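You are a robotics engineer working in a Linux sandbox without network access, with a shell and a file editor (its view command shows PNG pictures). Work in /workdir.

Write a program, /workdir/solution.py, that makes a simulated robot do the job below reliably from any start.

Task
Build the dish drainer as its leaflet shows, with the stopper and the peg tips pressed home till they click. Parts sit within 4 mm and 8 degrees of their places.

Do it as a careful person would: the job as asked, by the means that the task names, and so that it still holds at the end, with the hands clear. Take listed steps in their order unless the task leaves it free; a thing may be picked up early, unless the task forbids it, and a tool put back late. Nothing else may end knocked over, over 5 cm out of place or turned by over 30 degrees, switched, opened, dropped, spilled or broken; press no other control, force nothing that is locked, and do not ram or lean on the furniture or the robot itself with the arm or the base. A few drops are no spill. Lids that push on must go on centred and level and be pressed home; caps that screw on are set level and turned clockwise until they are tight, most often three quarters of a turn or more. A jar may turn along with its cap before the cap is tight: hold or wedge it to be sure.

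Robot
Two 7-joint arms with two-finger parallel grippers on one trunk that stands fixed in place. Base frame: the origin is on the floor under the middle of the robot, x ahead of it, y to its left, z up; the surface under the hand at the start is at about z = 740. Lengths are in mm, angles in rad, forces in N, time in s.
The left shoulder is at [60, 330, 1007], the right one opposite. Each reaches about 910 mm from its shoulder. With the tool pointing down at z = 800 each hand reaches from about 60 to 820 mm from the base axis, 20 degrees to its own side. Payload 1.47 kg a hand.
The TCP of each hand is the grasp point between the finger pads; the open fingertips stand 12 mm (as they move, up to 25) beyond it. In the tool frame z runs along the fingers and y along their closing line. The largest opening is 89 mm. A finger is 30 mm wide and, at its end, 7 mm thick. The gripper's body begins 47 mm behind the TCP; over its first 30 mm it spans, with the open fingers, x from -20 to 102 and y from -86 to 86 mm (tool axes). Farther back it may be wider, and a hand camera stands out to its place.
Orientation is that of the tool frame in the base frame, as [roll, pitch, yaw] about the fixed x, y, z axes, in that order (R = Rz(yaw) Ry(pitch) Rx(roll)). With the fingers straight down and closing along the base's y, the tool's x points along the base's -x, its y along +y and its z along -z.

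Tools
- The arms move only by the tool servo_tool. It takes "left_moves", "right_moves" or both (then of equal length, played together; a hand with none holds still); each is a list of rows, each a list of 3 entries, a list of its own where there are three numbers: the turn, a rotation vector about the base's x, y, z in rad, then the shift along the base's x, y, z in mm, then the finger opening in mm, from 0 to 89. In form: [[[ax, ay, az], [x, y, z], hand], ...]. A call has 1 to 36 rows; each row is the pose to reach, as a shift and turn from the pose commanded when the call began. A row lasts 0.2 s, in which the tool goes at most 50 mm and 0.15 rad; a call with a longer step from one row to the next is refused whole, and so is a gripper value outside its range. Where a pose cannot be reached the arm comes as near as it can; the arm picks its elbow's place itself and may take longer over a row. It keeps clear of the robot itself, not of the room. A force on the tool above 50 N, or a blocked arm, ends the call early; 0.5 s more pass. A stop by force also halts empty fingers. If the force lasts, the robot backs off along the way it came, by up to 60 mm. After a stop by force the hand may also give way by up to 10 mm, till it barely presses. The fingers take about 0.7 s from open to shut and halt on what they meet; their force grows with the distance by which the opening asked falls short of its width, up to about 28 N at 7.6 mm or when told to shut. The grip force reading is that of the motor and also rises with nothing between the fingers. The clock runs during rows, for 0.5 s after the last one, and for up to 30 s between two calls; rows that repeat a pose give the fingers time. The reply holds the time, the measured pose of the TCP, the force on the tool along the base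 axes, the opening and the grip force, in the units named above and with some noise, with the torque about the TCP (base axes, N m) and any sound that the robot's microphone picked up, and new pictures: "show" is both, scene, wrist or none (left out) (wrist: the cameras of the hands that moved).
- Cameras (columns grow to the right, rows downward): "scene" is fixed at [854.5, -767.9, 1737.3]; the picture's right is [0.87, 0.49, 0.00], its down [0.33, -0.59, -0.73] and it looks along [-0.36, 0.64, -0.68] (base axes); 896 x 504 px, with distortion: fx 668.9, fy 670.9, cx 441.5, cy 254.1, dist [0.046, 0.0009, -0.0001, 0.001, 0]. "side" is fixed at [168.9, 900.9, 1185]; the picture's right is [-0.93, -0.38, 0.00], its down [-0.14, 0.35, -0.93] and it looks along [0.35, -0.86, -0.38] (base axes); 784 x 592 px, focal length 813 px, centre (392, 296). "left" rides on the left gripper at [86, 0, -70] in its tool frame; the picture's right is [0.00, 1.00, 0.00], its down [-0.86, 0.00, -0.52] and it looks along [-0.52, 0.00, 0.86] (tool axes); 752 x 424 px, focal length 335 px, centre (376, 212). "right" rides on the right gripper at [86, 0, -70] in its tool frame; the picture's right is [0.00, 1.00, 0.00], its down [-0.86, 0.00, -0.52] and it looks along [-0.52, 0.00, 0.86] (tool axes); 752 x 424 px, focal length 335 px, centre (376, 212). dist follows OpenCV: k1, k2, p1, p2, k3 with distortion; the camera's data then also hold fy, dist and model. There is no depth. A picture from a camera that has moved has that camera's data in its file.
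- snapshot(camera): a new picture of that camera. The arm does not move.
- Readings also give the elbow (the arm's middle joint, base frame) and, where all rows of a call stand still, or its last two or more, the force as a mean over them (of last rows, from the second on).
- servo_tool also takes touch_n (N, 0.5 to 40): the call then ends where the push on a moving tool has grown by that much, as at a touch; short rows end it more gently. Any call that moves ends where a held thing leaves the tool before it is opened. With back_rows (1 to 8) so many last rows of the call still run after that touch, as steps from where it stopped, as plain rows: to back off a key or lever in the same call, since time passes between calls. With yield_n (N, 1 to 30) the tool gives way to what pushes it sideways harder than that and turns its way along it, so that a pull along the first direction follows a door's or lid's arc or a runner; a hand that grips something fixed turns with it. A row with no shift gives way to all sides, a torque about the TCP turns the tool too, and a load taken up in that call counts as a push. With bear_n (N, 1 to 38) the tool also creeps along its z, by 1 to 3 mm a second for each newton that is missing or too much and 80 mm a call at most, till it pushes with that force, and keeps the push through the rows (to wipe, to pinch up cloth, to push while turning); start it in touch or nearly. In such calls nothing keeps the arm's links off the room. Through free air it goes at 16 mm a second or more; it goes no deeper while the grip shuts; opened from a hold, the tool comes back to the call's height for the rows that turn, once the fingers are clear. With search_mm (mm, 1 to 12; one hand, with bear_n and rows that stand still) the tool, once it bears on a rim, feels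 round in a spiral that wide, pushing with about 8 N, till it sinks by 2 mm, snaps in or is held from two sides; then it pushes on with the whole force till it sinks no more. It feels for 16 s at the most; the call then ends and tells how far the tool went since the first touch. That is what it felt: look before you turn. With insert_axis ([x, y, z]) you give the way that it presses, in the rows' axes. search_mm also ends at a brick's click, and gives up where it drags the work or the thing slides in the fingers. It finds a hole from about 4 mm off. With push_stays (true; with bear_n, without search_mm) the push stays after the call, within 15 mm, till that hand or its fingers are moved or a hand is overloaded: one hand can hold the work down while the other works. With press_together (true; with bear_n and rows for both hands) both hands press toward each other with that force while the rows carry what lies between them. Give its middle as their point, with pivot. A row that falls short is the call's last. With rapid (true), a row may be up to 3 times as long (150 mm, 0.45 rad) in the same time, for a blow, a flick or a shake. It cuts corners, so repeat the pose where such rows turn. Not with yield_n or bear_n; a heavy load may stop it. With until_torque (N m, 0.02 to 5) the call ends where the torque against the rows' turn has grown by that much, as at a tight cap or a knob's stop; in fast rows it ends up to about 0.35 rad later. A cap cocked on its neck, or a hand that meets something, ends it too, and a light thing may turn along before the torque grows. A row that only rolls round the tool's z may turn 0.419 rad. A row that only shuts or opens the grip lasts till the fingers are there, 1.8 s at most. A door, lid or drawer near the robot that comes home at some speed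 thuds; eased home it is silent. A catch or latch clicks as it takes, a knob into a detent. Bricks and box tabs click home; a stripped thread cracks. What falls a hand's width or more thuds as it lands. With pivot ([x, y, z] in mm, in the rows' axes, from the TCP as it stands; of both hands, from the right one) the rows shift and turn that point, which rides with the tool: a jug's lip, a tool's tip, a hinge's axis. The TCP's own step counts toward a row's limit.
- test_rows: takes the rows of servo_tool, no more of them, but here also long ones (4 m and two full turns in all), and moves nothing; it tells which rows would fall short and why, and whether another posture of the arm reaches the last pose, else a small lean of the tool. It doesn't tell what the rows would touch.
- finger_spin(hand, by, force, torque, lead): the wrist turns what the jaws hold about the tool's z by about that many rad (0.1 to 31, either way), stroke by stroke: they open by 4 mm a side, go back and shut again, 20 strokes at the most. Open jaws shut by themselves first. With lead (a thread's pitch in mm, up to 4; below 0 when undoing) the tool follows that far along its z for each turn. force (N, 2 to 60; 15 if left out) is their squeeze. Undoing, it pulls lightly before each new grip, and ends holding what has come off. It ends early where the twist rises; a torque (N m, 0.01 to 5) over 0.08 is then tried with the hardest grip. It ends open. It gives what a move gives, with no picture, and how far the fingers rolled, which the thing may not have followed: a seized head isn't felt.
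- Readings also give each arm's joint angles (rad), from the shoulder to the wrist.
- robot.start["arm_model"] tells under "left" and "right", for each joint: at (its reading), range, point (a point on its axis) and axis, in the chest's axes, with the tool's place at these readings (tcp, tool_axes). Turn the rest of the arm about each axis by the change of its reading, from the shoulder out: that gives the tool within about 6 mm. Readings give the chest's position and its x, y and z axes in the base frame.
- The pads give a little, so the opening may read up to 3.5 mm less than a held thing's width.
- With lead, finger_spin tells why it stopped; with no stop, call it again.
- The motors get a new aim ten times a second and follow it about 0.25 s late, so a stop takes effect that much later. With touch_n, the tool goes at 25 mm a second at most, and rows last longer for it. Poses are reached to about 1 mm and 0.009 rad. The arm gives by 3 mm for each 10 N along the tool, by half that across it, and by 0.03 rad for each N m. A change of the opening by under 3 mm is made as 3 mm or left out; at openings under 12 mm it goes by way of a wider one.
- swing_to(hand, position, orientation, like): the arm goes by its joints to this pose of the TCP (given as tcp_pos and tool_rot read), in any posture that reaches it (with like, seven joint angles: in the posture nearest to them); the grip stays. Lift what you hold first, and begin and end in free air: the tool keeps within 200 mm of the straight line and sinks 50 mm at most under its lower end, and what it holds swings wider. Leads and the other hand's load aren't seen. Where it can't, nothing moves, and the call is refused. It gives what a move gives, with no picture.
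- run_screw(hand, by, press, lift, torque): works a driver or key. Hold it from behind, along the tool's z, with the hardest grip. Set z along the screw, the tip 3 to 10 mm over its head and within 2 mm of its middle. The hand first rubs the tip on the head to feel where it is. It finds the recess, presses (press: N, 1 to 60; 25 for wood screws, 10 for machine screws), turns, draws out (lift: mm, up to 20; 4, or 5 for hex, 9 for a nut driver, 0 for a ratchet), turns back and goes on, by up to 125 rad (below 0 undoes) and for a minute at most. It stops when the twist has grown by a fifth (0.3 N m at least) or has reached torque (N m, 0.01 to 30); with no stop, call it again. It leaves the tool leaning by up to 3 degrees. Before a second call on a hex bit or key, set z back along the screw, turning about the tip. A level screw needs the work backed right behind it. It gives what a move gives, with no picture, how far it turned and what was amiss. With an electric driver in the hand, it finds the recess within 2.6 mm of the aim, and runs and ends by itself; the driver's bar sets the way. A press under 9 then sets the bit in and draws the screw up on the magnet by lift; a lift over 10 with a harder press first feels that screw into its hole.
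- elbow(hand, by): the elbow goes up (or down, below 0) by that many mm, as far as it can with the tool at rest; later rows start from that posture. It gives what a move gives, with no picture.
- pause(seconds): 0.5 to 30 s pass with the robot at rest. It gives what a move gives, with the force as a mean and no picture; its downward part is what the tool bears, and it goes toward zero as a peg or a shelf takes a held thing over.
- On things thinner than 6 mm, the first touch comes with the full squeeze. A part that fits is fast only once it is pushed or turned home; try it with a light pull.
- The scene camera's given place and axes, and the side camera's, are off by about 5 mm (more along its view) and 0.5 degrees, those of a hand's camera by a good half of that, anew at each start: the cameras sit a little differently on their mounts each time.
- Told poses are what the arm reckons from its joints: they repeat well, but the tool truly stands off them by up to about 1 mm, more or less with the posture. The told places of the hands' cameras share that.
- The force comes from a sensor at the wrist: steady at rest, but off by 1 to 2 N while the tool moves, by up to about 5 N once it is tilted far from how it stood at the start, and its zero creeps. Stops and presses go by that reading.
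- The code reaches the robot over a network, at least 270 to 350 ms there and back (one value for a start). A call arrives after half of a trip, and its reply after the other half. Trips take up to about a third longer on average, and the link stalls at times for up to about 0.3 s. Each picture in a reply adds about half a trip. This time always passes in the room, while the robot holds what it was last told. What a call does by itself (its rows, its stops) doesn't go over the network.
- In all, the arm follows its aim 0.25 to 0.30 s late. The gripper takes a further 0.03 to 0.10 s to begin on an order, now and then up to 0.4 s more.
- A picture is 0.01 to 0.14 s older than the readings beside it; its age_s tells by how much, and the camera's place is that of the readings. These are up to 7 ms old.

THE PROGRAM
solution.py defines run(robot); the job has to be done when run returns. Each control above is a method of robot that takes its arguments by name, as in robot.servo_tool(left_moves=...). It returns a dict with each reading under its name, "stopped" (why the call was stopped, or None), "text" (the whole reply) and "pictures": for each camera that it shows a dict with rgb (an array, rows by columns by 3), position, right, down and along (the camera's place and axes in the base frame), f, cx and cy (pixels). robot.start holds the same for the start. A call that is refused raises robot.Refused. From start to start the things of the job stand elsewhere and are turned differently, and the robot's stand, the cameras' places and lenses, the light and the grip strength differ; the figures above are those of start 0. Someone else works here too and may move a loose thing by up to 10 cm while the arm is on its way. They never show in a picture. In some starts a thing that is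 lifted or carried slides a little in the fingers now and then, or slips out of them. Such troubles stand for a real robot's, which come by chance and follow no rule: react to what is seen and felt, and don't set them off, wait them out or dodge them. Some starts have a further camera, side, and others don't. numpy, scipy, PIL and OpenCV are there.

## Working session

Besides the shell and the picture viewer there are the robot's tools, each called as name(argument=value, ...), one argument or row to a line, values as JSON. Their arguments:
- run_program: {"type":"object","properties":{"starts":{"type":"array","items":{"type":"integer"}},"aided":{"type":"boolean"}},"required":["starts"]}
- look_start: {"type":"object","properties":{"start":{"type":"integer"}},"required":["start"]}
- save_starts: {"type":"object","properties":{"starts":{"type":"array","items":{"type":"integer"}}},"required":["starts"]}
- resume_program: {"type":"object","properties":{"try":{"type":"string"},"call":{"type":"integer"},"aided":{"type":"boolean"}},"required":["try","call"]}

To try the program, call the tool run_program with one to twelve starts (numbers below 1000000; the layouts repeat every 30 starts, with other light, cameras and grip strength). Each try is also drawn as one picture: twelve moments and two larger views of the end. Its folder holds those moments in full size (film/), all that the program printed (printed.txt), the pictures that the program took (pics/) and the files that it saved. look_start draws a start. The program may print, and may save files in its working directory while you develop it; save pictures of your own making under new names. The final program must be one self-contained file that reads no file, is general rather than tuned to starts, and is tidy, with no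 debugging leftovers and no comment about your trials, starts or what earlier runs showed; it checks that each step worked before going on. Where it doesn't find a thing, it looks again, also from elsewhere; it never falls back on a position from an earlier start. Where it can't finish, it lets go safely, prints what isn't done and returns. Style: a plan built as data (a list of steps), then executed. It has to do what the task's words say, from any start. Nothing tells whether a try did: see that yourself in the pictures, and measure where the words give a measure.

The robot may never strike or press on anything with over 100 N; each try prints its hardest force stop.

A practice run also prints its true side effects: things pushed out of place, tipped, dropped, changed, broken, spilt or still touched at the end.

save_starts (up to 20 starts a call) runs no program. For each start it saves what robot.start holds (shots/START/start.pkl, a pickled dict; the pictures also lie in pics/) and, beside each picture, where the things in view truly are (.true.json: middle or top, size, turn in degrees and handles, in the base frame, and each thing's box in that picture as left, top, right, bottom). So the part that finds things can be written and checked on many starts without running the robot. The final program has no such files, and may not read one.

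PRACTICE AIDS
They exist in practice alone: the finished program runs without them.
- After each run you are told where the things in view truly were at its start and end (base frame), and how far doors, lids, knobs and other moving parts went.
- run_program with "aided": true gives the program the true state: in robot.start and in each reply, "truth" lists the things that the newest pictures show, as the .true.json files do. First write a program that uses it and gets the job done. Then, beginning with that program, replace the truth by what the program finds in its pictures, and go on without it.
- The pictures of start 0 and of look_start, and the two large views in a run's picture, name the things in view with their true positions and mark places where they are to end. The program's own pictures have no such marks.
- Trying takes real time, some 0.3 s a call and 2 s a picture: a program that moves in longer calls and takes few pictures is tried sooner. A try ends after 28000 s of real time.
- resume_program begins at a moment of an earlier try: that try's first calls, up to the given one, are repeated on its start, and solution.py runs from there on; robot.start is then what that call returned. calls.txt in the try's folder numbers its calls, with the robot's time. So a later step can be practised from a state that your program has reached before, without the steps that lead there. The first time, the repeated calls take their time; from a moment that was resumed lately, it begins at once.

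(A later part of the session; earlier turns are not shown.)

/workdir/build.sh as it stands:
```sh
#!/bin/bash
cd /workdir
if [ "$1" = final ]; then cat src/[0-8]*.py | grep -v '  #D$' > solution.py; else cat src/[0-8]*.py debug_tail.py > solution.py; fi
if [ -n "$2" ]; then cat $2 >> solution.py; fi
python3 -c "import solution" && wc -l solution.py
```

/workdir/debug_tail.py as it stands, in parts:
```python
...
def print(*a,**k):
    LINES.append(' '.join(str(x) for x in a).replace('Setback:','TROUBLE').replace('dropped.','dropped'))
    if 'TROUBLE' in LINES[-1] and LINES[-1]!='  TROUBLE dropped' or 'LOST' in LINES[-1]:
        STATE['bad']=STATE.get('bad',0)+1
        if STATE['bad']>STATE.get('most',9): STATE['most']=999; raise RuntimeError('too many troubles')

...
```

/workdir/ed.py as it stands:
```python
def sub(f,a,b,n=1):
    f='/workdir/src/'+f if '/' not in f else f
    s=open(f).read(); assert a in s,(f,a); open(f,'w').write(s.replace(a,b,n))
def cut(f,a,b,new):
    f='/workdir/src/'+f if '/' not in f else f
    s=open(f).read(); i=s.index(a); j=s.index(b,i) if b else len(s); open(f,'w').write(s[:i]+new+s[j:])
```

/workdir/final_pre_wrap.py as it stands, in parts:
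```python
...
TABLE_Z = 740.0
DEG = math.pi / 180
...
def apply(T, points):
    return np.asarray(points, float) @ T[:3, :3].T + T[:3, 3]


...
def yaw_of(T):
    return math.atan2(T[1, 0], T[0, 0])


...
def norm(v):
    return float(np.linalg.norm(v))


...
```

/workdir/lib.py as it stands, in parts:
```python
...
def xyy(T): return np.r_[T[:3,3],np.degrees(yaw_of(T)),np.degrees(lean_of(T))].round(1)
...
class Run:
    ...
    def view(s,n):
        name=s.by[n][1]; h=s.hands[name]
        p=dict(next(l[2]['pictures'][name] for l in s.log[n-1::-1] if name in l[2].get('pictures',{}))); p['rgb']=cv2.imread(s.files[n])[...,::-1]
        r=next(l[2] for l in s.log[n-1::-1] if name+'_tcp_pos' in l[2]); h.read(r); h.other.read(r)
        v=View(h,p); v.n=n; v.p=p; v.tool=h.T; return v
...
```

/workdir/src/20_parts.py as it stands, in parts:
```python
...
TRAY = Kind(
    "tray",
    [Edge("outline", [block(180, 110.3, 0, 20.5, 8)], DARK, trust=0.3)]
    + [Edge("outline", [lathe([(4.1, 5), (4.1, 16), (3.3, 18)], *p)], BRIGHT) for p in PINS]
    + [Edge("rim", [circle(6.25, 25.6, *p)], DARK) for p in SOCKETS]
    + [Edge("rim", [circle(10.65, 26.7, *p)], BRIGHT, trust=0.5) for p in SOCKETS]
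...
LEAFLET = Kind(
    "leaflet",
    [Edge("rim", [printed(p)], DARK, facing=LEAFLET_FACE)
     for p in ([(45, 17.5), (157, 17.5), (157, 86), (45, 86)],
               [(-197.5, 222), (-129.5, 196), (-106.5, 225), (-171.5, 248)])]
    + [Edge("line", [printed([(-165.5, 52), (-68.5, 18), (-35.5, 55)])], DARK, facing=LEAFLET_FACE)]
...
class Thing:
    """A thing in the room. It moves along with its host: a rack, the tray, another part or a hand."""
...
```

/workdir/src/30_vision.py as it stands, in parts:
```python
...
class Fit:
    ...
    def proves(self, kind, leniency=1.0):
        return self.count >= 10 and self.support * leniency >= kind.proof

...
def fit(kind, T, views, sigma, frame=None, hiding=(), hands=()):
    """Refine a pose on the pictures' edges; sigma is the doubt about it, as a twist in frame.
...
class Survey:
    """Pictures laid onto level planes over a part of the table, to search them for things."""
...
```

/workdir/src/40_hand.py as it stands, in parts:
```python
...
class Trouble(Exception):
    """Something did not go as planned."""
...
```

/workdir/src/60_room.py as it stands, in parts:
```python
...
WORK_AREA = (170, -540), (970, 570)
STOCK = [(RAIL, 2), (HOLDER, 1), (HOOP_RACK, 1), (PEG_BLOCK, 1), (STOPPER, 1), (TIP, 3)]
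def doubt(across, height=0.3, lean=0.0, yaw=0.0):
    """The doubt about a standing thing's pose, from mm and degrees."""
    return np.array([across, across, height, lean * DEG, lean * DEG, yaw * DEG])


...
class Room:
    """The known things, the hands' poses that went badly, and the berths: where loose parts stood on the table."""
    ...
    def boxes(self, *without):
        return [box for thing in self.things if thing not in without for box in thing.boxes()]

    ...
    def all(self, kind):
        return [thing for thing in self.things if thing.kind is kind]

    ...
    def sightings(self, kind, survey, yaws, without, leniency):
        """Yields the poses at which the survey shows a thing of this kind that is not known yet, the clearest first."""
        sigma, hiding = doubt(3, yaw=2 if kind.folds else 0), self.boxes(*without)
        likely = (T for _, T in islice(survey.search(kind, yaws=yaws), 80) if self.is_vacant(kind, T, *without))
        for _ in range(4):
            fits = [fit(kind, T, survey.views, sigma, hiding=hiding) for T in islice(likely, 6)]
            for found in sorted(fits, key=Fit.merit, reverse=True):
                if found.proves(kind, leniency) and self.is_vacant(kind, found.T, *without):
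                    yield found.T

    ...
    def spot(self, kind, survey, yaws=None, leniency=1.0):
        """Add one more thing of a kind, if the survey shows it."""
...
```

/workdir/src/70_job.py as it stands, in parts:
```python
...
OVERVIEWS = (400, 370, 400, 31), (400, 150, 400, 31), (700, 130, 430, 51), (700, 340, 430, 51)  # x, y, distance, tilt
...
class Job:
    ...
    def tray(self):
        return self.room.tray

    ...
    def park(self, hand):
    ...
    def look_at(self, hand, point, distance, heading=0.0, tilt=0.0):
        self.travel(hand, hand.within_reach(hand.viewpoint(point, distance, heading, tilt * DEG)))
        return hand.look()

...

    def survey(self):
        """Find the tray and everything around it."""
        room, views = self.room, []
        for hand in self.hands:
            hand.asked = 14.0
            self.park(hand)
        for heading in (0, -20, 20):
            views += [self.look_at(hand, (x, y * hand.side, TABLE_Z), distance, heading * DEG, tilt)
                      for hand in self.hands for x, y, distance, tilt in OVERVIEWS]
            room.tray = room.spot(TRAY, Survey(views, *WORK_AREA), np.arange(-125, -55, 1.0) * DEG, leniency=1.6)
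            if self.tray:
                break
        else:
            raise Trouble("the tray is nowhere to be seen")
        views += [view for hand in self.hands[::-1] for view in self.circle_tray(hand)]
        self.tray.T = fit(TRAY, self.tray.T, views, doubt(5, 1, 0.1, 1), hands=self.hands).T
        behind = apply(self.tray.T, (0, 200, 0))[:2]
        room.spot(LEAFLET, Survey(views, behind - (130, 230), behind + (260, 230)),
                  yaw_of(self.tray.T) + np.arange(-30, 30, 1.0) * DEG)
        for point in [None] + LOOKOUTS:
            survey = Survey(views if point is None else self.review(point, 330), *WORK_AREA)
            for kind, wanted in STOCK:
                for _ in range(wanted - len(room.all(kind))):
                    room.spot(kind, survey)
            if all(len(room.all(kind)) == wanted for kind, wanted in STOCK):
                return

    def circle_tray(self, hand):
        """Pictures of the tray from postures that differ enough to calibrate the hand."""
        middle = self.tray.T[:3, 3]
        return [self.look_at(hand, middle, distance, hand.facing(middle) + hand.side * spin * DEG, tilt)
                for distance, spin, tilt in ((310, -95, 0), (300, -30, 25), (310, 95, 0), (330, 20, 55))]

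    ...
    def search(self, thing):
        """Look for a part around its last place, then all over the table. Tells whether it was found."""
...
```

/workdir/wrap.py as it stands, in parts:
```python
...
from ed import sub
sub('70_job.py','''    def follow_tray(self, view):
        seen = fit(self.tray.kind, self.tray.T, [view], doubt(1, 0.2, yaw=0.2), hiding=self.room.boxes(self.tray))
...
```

View /workdir/view/m.png

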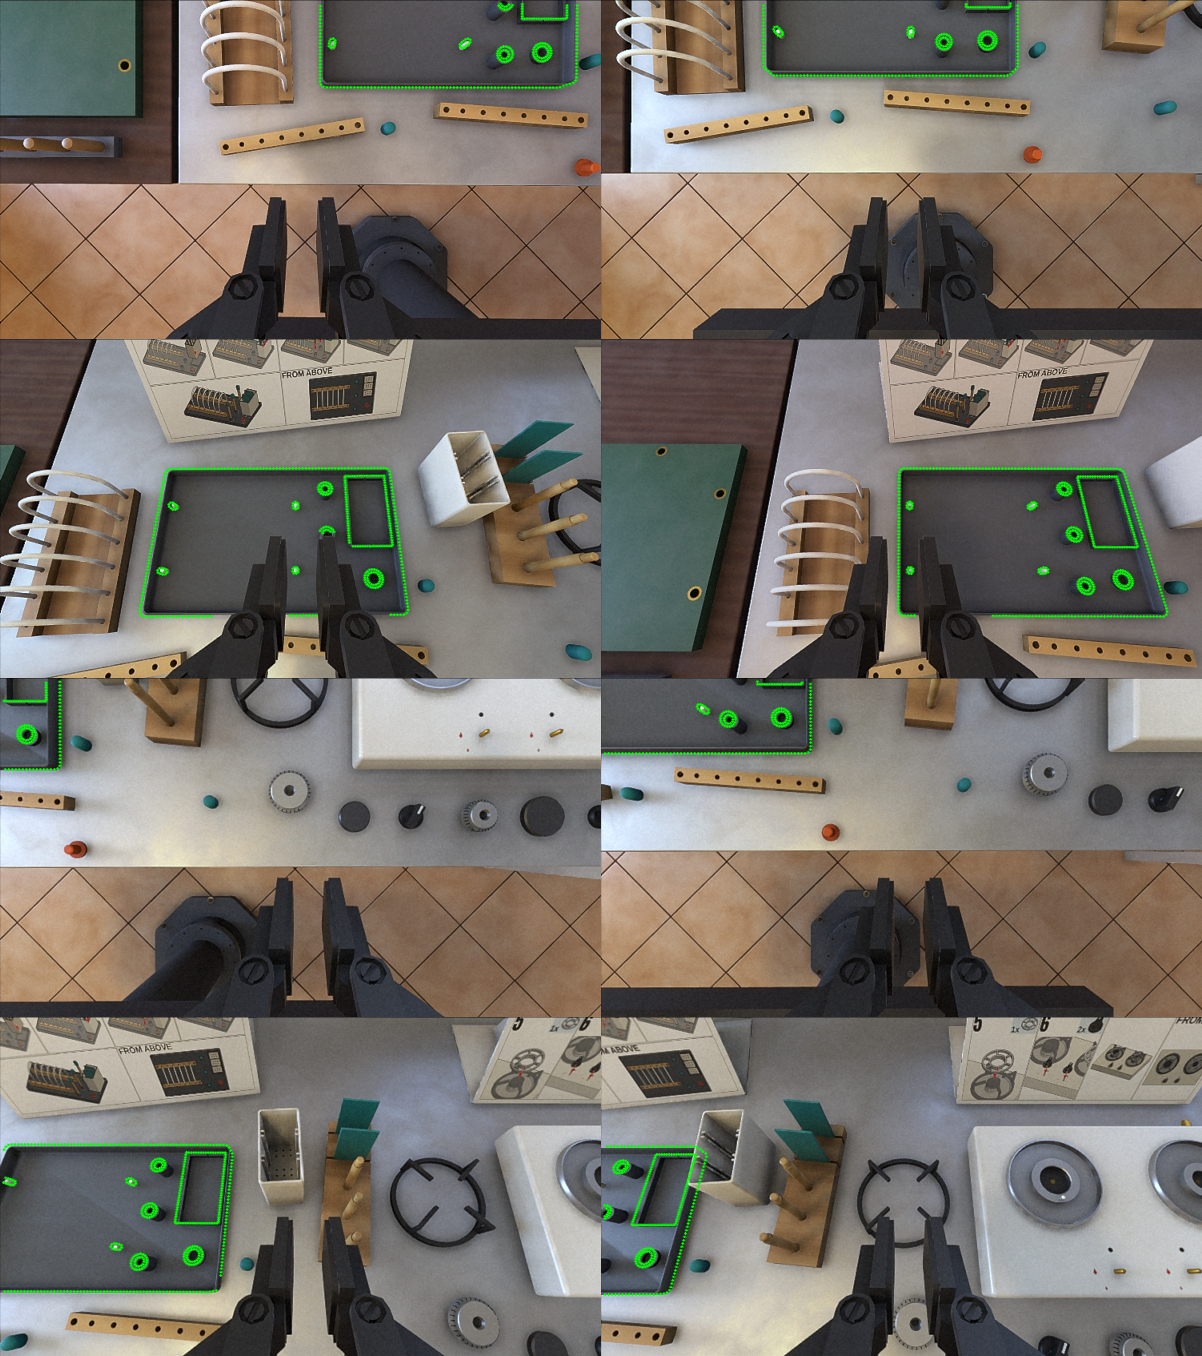

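```bash
cd /workdir; cat > e.py <<'EOF'
from ed import *
sub('60_room.py','sigma, hiding = doubt(3, yaw=2 if kind.folds else 0), self.boxes(*without)','sigma, hiding = doubt(3, 0, yaw=2 if kind.folds else 0), self.boxes(*without)')
EOF
python3 e.py; cat > t44.py <<'EOF'
from lib import *
for d in sorted(glob.glob('runs/04[25-9]*')):
    R=Run(d)
    for h in R.hands.values(): h.errors=np.zeros(13)
    views=[R.view(v[0]) for v in R.views[:8]]
    s=Survey(views,*WORK_AREA); room=Room()
    out=[]
    for sc,T in islice(s.search(TRAY,yaws=np.arange(-125,-55,1.0)*DEG),2):
        f=fit(TRAY,T,views,doubt(3,0,yaw=2)); out.append('%.2f %s %.2f'%(sc,xyy(f.T)[:4],f.support))
    print(d[5:],*out,flush=True)
EOF
time python3 t44.py
```

```text
042_start43 0.35 [451.9 108.2 740.  -89.8] 0.43
042_start46 0.33 [502.4 112.5 740.  -90. ] 0.53 0.15 [506.1 510.7 740.  -83.9] 0.24
042_start47 0.35 [551.   68.7 740.  -90.1] 0.59
042_start48 0.30 [601.9  13.3 740.  -89.9] 0.56
042_start49 0.37 [506.2 115.1 740.  -90.2] 0.43 0.17 [509.9 379.7 740.  -91.9] 0.14
042_start52 0.32 [606.  115.1 740.  -90. ] 0.50
045_start14 0.23 [455.6  14.4 740.  -89.9] 0.39 0.16 [450.5 553.1 740.  -89.1] 0.17
045_start2 0.36 [501.5 -39.3 740.  -89.9] 0.53
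045_start53 0.33 [652.9 165.9 740.  -89.9] 0.53 0.15 [724.7 165.6 740.  -89.7] 0.20
045_start54 0.29 [602.  166.5 740.  -90.2] 0.44 0.17 [ 656.   568.   740.  -108.3] 0.22
045_start56 0.22 [652.1 118.8 740.  -90.1] 0.44 0.15 [643.5 436.2 740.  -85.8] 0.18
045_start9 0.37 [501.9  18.6 740.  -89.9] 0.50
046_start60 0.44 [449.5 118.  740.  -90.1] 0.66
046_start61 0.26 [500.5  68.2 740.  -89.9] 0.38 0.18 [527.9 392.9 740.  -99.7] 0.14
046_start62 0.37 [499.5 -39.5 740.  -89.6] 0.58 0.15 [ 499.1 -116.6  740.   -90.4] 0.21
046_start63 0.35 [502.7  18.  740.  -89.9] 0.55
046_start64 0.23 [645.5  60.7 740.  -89.9] 0.41
046_start65 0.32 [649.7  64.3 740.  -90. ] 0.66
047_start66 0.36 [601.7 116.4 740.  -90. ] 0.51 0.16 [602.7 382.9 740.  -90.2] 0.14
047_start67 0.34 [449.7 113.1 740.  -89.9] 0.52 0.18 [448.7 380.2 740.  -89.8] 0.17
047_start68 0.34 [550.7  60.4 740.  -90.1] 0.57 0.16 [ 356.8  395.2  740.  -108.8] 0.11
047_start69 0.38 [502.2  17.8 740.  -90. ] 0.60 0.16 [574.   18.  740.  -89.7] 0.24
047_start70 0.32 [548.6  68.6 740.  -90.1] 0.53
047_start71 0.36 [502.6 110.6 740.  -90. ] 0.53 0.16 [433.1 113.  740.  -91.9] 0.22
048_start72 0.33 [601.   67.4 740.  -90. ] 0.58 0.15 [627.6 408.2 740.  -92. ] 0.14
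048_start73 0.38 [451.9 112.1 740.  -89.7] 0.53
048_start74 0.42 [454.4  15.2 740.  -89.9] 0.70 0.16 [456.9 172.  740.  -91. ] 0.14
048_start75 0.37 [553.5 -30.4 740.  -89.9] 0.62
048_start76 0.32 [501.8 112.9 740.  -89.9] 0.53
048_start77 0.35 [550.9  65.2 740.  -90.2] 0.64
049_start78 0.30 [603.8  14.3 740.  -90. ] 0.57 0.16 [596.2 545.  740.  -92.4] 0.17
049_start79 0.31 [505.5 113.8 740.  -90. ] 0.42 0.16 [499.9 383.7 740.  -89.9] 0.15
049_start80 0.34 [600.   65.8 740.  -90.6] 0.46 0.17 [670.5  65.7 740.  -89.8] 0.23
049_start81 0.30 [501.4  12.9 740.  -89.9] 0.52
049_start82 0.30 [603.9 112.3 740.  -89.9] 0.41 0.15 [534.  113.3 740.  -91. ] 0.18
049_start83 0.28 [650.6 163.8 740.  -89.9] 0.51
real	1m28.493s
user	1m39.777s
sys	0m1.197s
```

```bash
cd /workdir; cat > e.py <<'EOF'
from ed import *
cut('70_job.py','    def survey(self):','        behind = apply','''    def find_tray(self):
        """Find the tray roughly, by both hands' pictures or else by one's, and give the pictures."""
        views = []
        for heading in (0, -20, 20):
            views += [self.look_at(hand, (x, y * hand.side, TABLE_Z), distance, heading * DEG, tilt)
                      for hand in self.hands for x, y, distance, tilt in OVERVIEWS]
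            for hands in (self.hands, self.hands[:1], self.hands[1:]):
                survey = Survey([view for view in views if view.hand in hands], *WORK_AREA)
                self.room.tray = self.room.spot(TRAY, survey, np.arange(-125, -55, 1.0) * DEG, leniency=1.5)
                if self.tray:
                    return views
        raise Trouble("the tray is nowhere to be seen")

    def survey(self):
        """Calibrate the hands on the tray, and find everything around it."""
        for hand in self.hands:
            hand.asked = 14.0
            self.park(hand)
        room, views = self.room, self.find_tray()
        views += [view for hand in self.hands[::-1] for view in self.circle_tray(hand)]
        found = fit(TRAY, self.tray.T, views, doubt(5, 1, 0.1, 1), hands=self.hands)
        if not found.proves(TRAY):
            raise Trouble("the cameras do not agree on the tray")
        self.tray.T = found.T
''')
EOF
python3 e.py; cat > t45.py <<'EOF'
from lib import *
for d in ['runs/049_start83']+sorted(glob.glob('runs/04[25-9]*')):
    R=Run(d); out=[]
    for sel in (slice(0,8),slice(0,4),slice(4,8)):
        for h in R.hands.values(): h.errors=np.zeros(13)
        views=[R.view(v[0]) for v in R.views[:16]]
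        s=Survey(views[sel],*WORK_AREA); room=Room()
        for sc,T in islice(s.search(TRAY,yaws=np.arange(-125,-55,1.0)*DEG),1):
            f=fit(TRAY,T,views[sel],doubt(3,0,yaw=2))
            g=fit(TRAY,f.T,views,doubt(5,1,0.1,1),hands=list(R.hands.values()))
            out.append('| %.2f %.2f > %s %.2f'%(sc,f.support,xyy(g.T)[:3],g.support))
    print(d[5:],*out,flush=True)
EOF
time timeout 560 python3 t45.py
```

```text
049_start83 | 0.28 0.51 > [651.9 165.1 740. ] 0.80 | 0.38 0.61 > [651.9 165.1 740. ] 0.80 | 0.18 0.66 > [651.9 165.  740. ] 0.80
042_start43 | 0.35 0.43 > [452.7 114.1 740.6] 0.85 | 0.51 0.53 > [452.7 114.1 740.6] 0.85 | 0.21 0.51 > [452.7 114.1 740.6] 0.85
042_start46 | 0.33 0.53 > [501.7 114.6 740.9] 0.85 | 0.51 0.76 > [501.6 114.6 740.9] 0.85 | 0.21 0.62 > [501.6 114.7 740.9] 0.85
042_start47 | 0.35 0.59 > [552.2  64.8 740.3] 0.88 | 0.48 0.70 > [552.2  64.8 740.3] 0.88 | 0.33 0.61 > [552.2  64.8 740.3] 0.88
042_start48 | 0.30 0.56 > [602.3  14.1 739.6] 0.88 | 0.41 0.78 > [602.3  14.1 739.6] 0.88 | 0.27 0.44 > [602.3  14.1 739.6] 0.88
042_start49 | 0.37 0.43 > [502.4 115.4 740.3] 0.81 | 0.51 0.62 > [502.4 115.4 740.3] 0.81 | 0.18 0.63 > [502.4 115.5 740.3] 0.81
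042_start52 | 0.32 0.50 > [601.9 114.4 739.7] 0.86 | 0.47 0.75 > [601.9 114.4 739.7] 0.86 | 0.19 0.45 > [601.9 114.4 739.7] 0.86
045_start14 | 0.23 0.39 > [452.6  15.6 740.3] 0.80 | 0.48 0.69 > [452.6  15.6 740.3] 0.80 | 0.35 0.68 > [452.5  15.6 740.3] 0.80
045_start2 | 0.36 0.53 > [501.7 -34.8 740.3] 0.85 | 0.45 0.74 > [501.7 -34.8 740.3] 0.85 | 0.35 0.61 > [501.7 -34.8 740.3] 0.85
045_start53 | 0.33 0.53 > [652.3 165.2 740.2] 0.76 | 0.48 0.74 > [652.3 165.2 740.2] 0.76
045_start54 | 0.29 0.44 > [601.6 165.  739.7] 0.82 | 0.48 0.59 > [601.6 165.  739.7] 0.82 | 0.16 0.56 > [601.7 165.  739.7] 0.82
045_start56 | 0.22 0.44 > [652.  115.3 740.1] 0.85 | 0.34 0.43 > [652.  115.2 740.1] 0.85 | 0.27 0.65 > [652.  115.3 740.1] 0.85
045_start9 | 0.37 0.50 > [502.   15.  739.3] 0.81 | 0.48 0.53 > [502.   15.  739.3] 0.81 | 0.36 0.57 > [502.   15.  739.3] 0.82
046_start60 | 0.44 0.66 > [452.3 113.9 740.3] 0.86 | 0.57 0.81 > [452.3 113.9 740.3] 0.86 | 0.21 0.54 > [452.3 113.9 740.3] 0.86
046_start61 | 0.26 0.38 > [503.5  64.3 740.2] 0.84 | 0.45 0.48 > [503.5  64.3 740.3] 0.84 | 0.33 0.73 > [503.5  64.1 740.2] 0.84
046_start62 | 0.37 0.58 > [502.9 -35.4 740.1] 0.86 | 0.45 0.82 > [502.9 -35.4 740.1] 0.86 | 0.38 0.62 > [502.9 -35.4 740.1] 0.86
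046_start63 | 0.35 0.55 > [501.8  15.  740.4] 0.87 | 0.43 0.66 > [501.8  15.  740.4] 0.87 | 0.32 0.60 > [501.8  15.  740.4] 0.87
046_start64 | 0.23 0.41 > [652.2  64.8 739.7] 0.82 | 0.46 0.61 > [652.2  64.8 739.7] 0.82 | 0.24 0.67 > [652.2  64.8 739.7] 0.82
046_start65 | 0.32 0.66 > [651.8  65.  739.8] 0.86 | 0.46 0.85 > [651.8  65.  739.8] 0.86 | 0.19 0.54 > [651.8  65.  739.8] 0.86
047_start66 | 0.36 0.51 > [602.1 114.5 740. ] 0.78 | 0.47 0.55 > [602.1 114.5 740. ] 0.78 | 0.19 0.70 > [602.1 114.5 740. ] 0.78
047_start67 | 0.34 0.52 > [451.9 115.1 740.3] 0.87 | 0.48 0.56 > [451.9 115.1 740.3] 0.87 | 0.19 0.73 > [451.9 115.1 740.3] 0.87
047_start68 | 0.34 0.57 > [552.   64.4 740.2] 0.77 | 0.48 0.60 > [552.   64.4 740.2] 0.77 | 0.23 0.62 > [552.   64.4 740.2] 0.77
047_start69 | 0.38 0.60 > [502.1  15.  740.4] 0.83 | 0.52 0.80 > [502.1  15.  740.4] 0.83 | 0.32 0.48 > [502.1  15.1 740.4] 0.83
047_start70 | 0.32 0.53 > [552.1  65.1 740.5] 0.84 | 0.38 0.63 > [552.1  65.1 740.5] 0.84 | 0.34 0.63 > [552.1  65.2 740.5] 0.84
047_start71 | 0.36 0.53 > [501.8 114.3 740.3] 0.86 | 0.46 0.52 > [501.8 114.3 740.3] 0.86 | 0.25 0.67 > [501.8 114.3 740.3] 0.86
048_start72 | 0.33 0.58 > [601.8  64.9 740.3] 0.89 | 0.43 0.67 > [601.8  64.9 740.3] 0.89 | 0.29 0.68 > [601.8  64.9 740.3] 0.89
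048_start73 | 0.38 0.53 > [452.5 114.4 740.2] 0.87 | 0.48 0.57 > [452.5 114.4 740.2] 0.87 | 0.19 0.53 > [452.5 114.4 740.2] 0.87
048_start74 | 0.42 0.70 > [452.2  15.  740.1] 0.85 | 0.50 0.75 > [452.2  15.  740.1] 0.85 | 0.35 0.71 > [452.2  15.  740.1] 0.85
048_start75 | 0.37 0.62 > [552.5 -34.9 740.6] 0.86 | 0.45 0.71 > [552.5 -34.9 740.6] 0.86 | 0.41 0.69 > [552.5 -34.9 740.6] 0.86
048_start76 | 0.32 0.53 > [502.2 114.6 740.4] 0.81 | 0.48 0.78 > [502.2 114.6 740.4] 0.81 | 0.18 0.22 > [912.  355.1 740. ] 0.20
048_start77 | 0.35 0.64 > [552.1  64.3 740. ] 0.85 | 0.45 0.70 > [552.   64.3 740. ] 0.85 | 0.31 0.67 > [552.1  64.3 740. ] 0.85
049_start78 | 0.30 0.57 > [602.7  14.4 740.7] 0.88 | 0.44 0.81 > [602.7  14.4 740.7] 0.88 | 0.31 0.64 > [602.7  14.4 740.7] 0.88
049_start79 | 0.31 0.42 > [502.  115.  739.9] 0.82 | 0.54 0.63 > [502.  115.  739.9] 0.82 | 0.23 0.49 > [502.  115.  739.9] 0.82
049_start80 | 0.34 0.46 > [602.   64.4 739.9] 0.85 | 0.45 0.66 > [602.   64.4 739.9] 0.85 | 0.33 0.52 > [602.   64.5 739.9] 0.85
049_start81 | 0.30 0.52 > [502.4  15.2 739.8] 0.83 | 0.49 0.54 > [502.4  15.2 739.8] 0.83 | 0.32 0.74 > [502.4  15.2 739.8] 0.83
049_start82 | 0.30 0.41 > [602.3 114.5 740. ] 0.83 | 0.45 0.48 > [602.3 114.5 739.9] 0.83 | 0.22 0.51 > [602.3 114.5 739.9] 0.83
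049_start83 | 0.28 0.51 > [651.9 165.1 740. ] 0.80 | 0.38 0.61 > [651.9 165.1 740. ] 0.80 | 0.18 0.66 > [651.9 165.  740. ] 0.80
real	5m43.344s
user	7m21.231s
sys	0m2.892s
```

```bash
cd /workdir; cat > e.py <<'EOF'
from ed import *
sub('70_job.py','''by both hands' pictures or else by one's, and give''','''by either hand's pictures or by both's, and give''')
sub('70_job.py','''by either hand's pictures or by both's, and give the pictures''','''in the pictures of one hand or of both, and give the pictures''')
sub('70_job.py','(self.hands, self.hands[:1], self.hands[1:])','(self.hands[:1], self.hands, self.hands[1:])')
EOF
python3 e.py; ./build.sh; cat > t46.py <<'EOF'
from lib import *
_s=Survey.search; _f=fit
def search(self,kind,*a,**k):
    for sc,T in _s(self,kind,*a,**k):
        SC[tuple(T[:2,3])]=sc; yield sc,T
Survey.search=search
def fit(kind,T,*a,**k):
    f=_f(kind,T,*a,**k)
    if tuple(T[:2,3]) in SC: FS.append((kind,SC[tuple(T[:2,3])],f))
    return f
ds=sorted(glob.glob('runs/04[25-9]*'))[int(sys.argv[1])::2]
for d in ds:
    R=Run(d); SC={}; FS=[]
    if not R.things: continue
    views=[R.view(v[0]) for v in R.views[:16]]; room=Room(); room.tray=Thing(TRAY,R.things[0][1]); room.things=[room.tray]
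    behind = apply(room.tray.T, (0, 200, 0))[:2]
    room.spot(LEAFLET, Survey(views, behind - (130, 230), behind + (260, 230)), yaw_of(room.tray.T) + np.arange(-30, 30, 1.0) * DEG)
    s=Survey(views,*WORK_AREA); out=[]
    for kind,n in STOCK:
        for _ in range(n): room.spot(kind,s)
    for kind,n in [(LEAFLET,1)]+STOCK:
        ts=room.all(kind); old=[T for k,T in R.things if k==kind.name]
        good=[max((x for x in FS if x[0] is kind and norm(x[2].T[:2,3]-t.T[:2,3])<1),key=lambda x:x[1]) for t in ts]
        bad=[x[2].support for x in FS if x[0] is kind and x[2].count>=10 and all(norm(x[2].T[:2,3]-t.T[:2,3])>8 for t in ts)]
        dv=max([min(norm(T[:2,3]-t.T[:2,3]) for T in old) for t in ts if old],default=-1)
        out.append('%s%s %2d/%2d/%2d%s'%(kind.name[:3],'' if len(ts)==n else '!!!',100*min([g[1] for g in good],default=0),100*min([g[2].support for g in good],default=0),100*max(bad,default=0),' dv%.0f'%dv if abs(dv)>1 else ''))
    print(d[5:].replace('start',''),*out,flush=True)
EOF
export OMP_NUM_THREADS=1; (timeout 570 python3 t46.py 0 > o0.txt &  timeout 570 python3 t46.py 1 > o1.txt; wait); cat o0.txt o1.txt
```

```text
2375 solution.pyTraceback (most recent call last):
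  File "/workdir/t46.py", line 23, in <module>
    good=[max((x for x in FS if x[0] is kind and norm(x[2].T[:2,3]-t.T[:2,3])<1),key=lambda x:x[1]) for t in ts]
          ~~~^^^^^^^^^^^^^^^^^^^^^^^^^^^^^^^^^^^^^^^^^^^^^^^^^^^^^^^^^^^^^^^^^^^^^^^^^^^^^^^^^^^^^^
ValueError: max() iterable argument is empty
Traceback (most recent call last):
  File "/workdir/t46.py", line 23, in <module>
    good=[max((x for x in FS if x[0] is kind and norm(x[2].T[:2,3]-t.T[:2,3])<1),key=lambda x:x[1]) for t in ts]
          ~~~^^^^^^^^^^^^^^^^^^^^^^^^^^^^^^^^^^^^^^^^^^^^^^^^^^^^^^^^^^^^^^^^^^^^^^^^^^^^^^^^^^^^^^
ValueError: max() iterable argument is empty
```

```bash
cd /workdir && ls && cat build.sh && cat ev.sh && wc -l src/* solution.py
```

```text
ba.py
build.sh
cal1.py
cal2.py
cal3.py
calls.py
chk.py
data
debug_tail.py
debug_tail_041.py
dev.py
e.py
ed.py
ev.sh
exp1.py
exp10.py
exp2.py
exp3.py
exp4.py
exp5.py
exp6.py
exp7.py
exp8.py
exp9.py
final_pre_wrap.py
final_v1.py
g1.py
geo.py
jl.py
l1.py
lf.sh
lg.sh
lib.py
lib_041.py
mont.py
o0.txt
o1.txt
pics
runs
shots
sm.sh
solution.py
src
src_bak26
src_bak_039
src_bak_041
src_bak_042
src_bak_045
st.py
start0
t1.py
t10.py
t11.py
t12.py
t13.py
t14.py
t15.py
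t16.py
t17.py
t18.py
t19.py
t2.py
t20.py
t21.py
t22.py
t23.py
t24.py
t25.py
t26.py
t27.py
t28.py
t29.py
t3.py
t30.py
t31.py
t32.py
t33.py
t34.py
t35.py
t36.py
t37.py
t38.py
t39.py
t4.py
t40.py
t41.py
t42.py
t43.py
t44.py
t45.py
t46.py
t5.py
t6.py
t7.py
t8.py
t9.py
tune.py
v1.py
view
wrap.py
#!/bin/bash
cd /workdir
if [ "$1" = final ]; then cat src/[0-8]*.py | grep -v '  #D$' > solution.py; else cat src/[0-8]*.py debug_tail.py > solution.py; fi
if [ -n "$2" ]; then cat $2 >> solution.py; fi
python3 -c "import solution" && wc -l solution.py
#!/bin/bash
# events of tries, terse
for d in /workdir/runs/$1; do echo "== ${d##*/}"; grep -v '^ *File\|^ *~\|^ *\^\|^    [a-z]\| fit \|probe\|touch at\|gripped\|found \|mount\|pressed\|tier\|rests\|audit\|usual\|heard: snap\|^$\|  tray \|inspected' $d/out.txt | sed 's/  */ /g; s/ \(on\|in\) \(its\|the\) .*//; s/would fall short: row [0-9, ]*(row [0-9]*://; s/(1 is at the shoulder); short.*//; s/TROUBLE dropped//; s/afresh.*/af/; s/STOP: stopped in row [0-9]* ([a-z ]*)://; s/; the commanded.*//; s/; short by.*//; s/^\([a-z][a-z]\)[a-z]* \([0-9]\)$/\1\2/' | cut -c1-${2:-100} | tr '\n' '|' | cut -c1-${3:-3500}; echo; done
    24 src/00_head.py
   149 src/10_geometry.py
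   396 src/20_parts.py
   371 src/30_vision.py
   218 src/40_hand.py
    30 src/50_plan.py
   207 src/60_room.py
   247 src/65_choice.py
   651 src/70_job.py
  2375 solution.py
  4668 total
```

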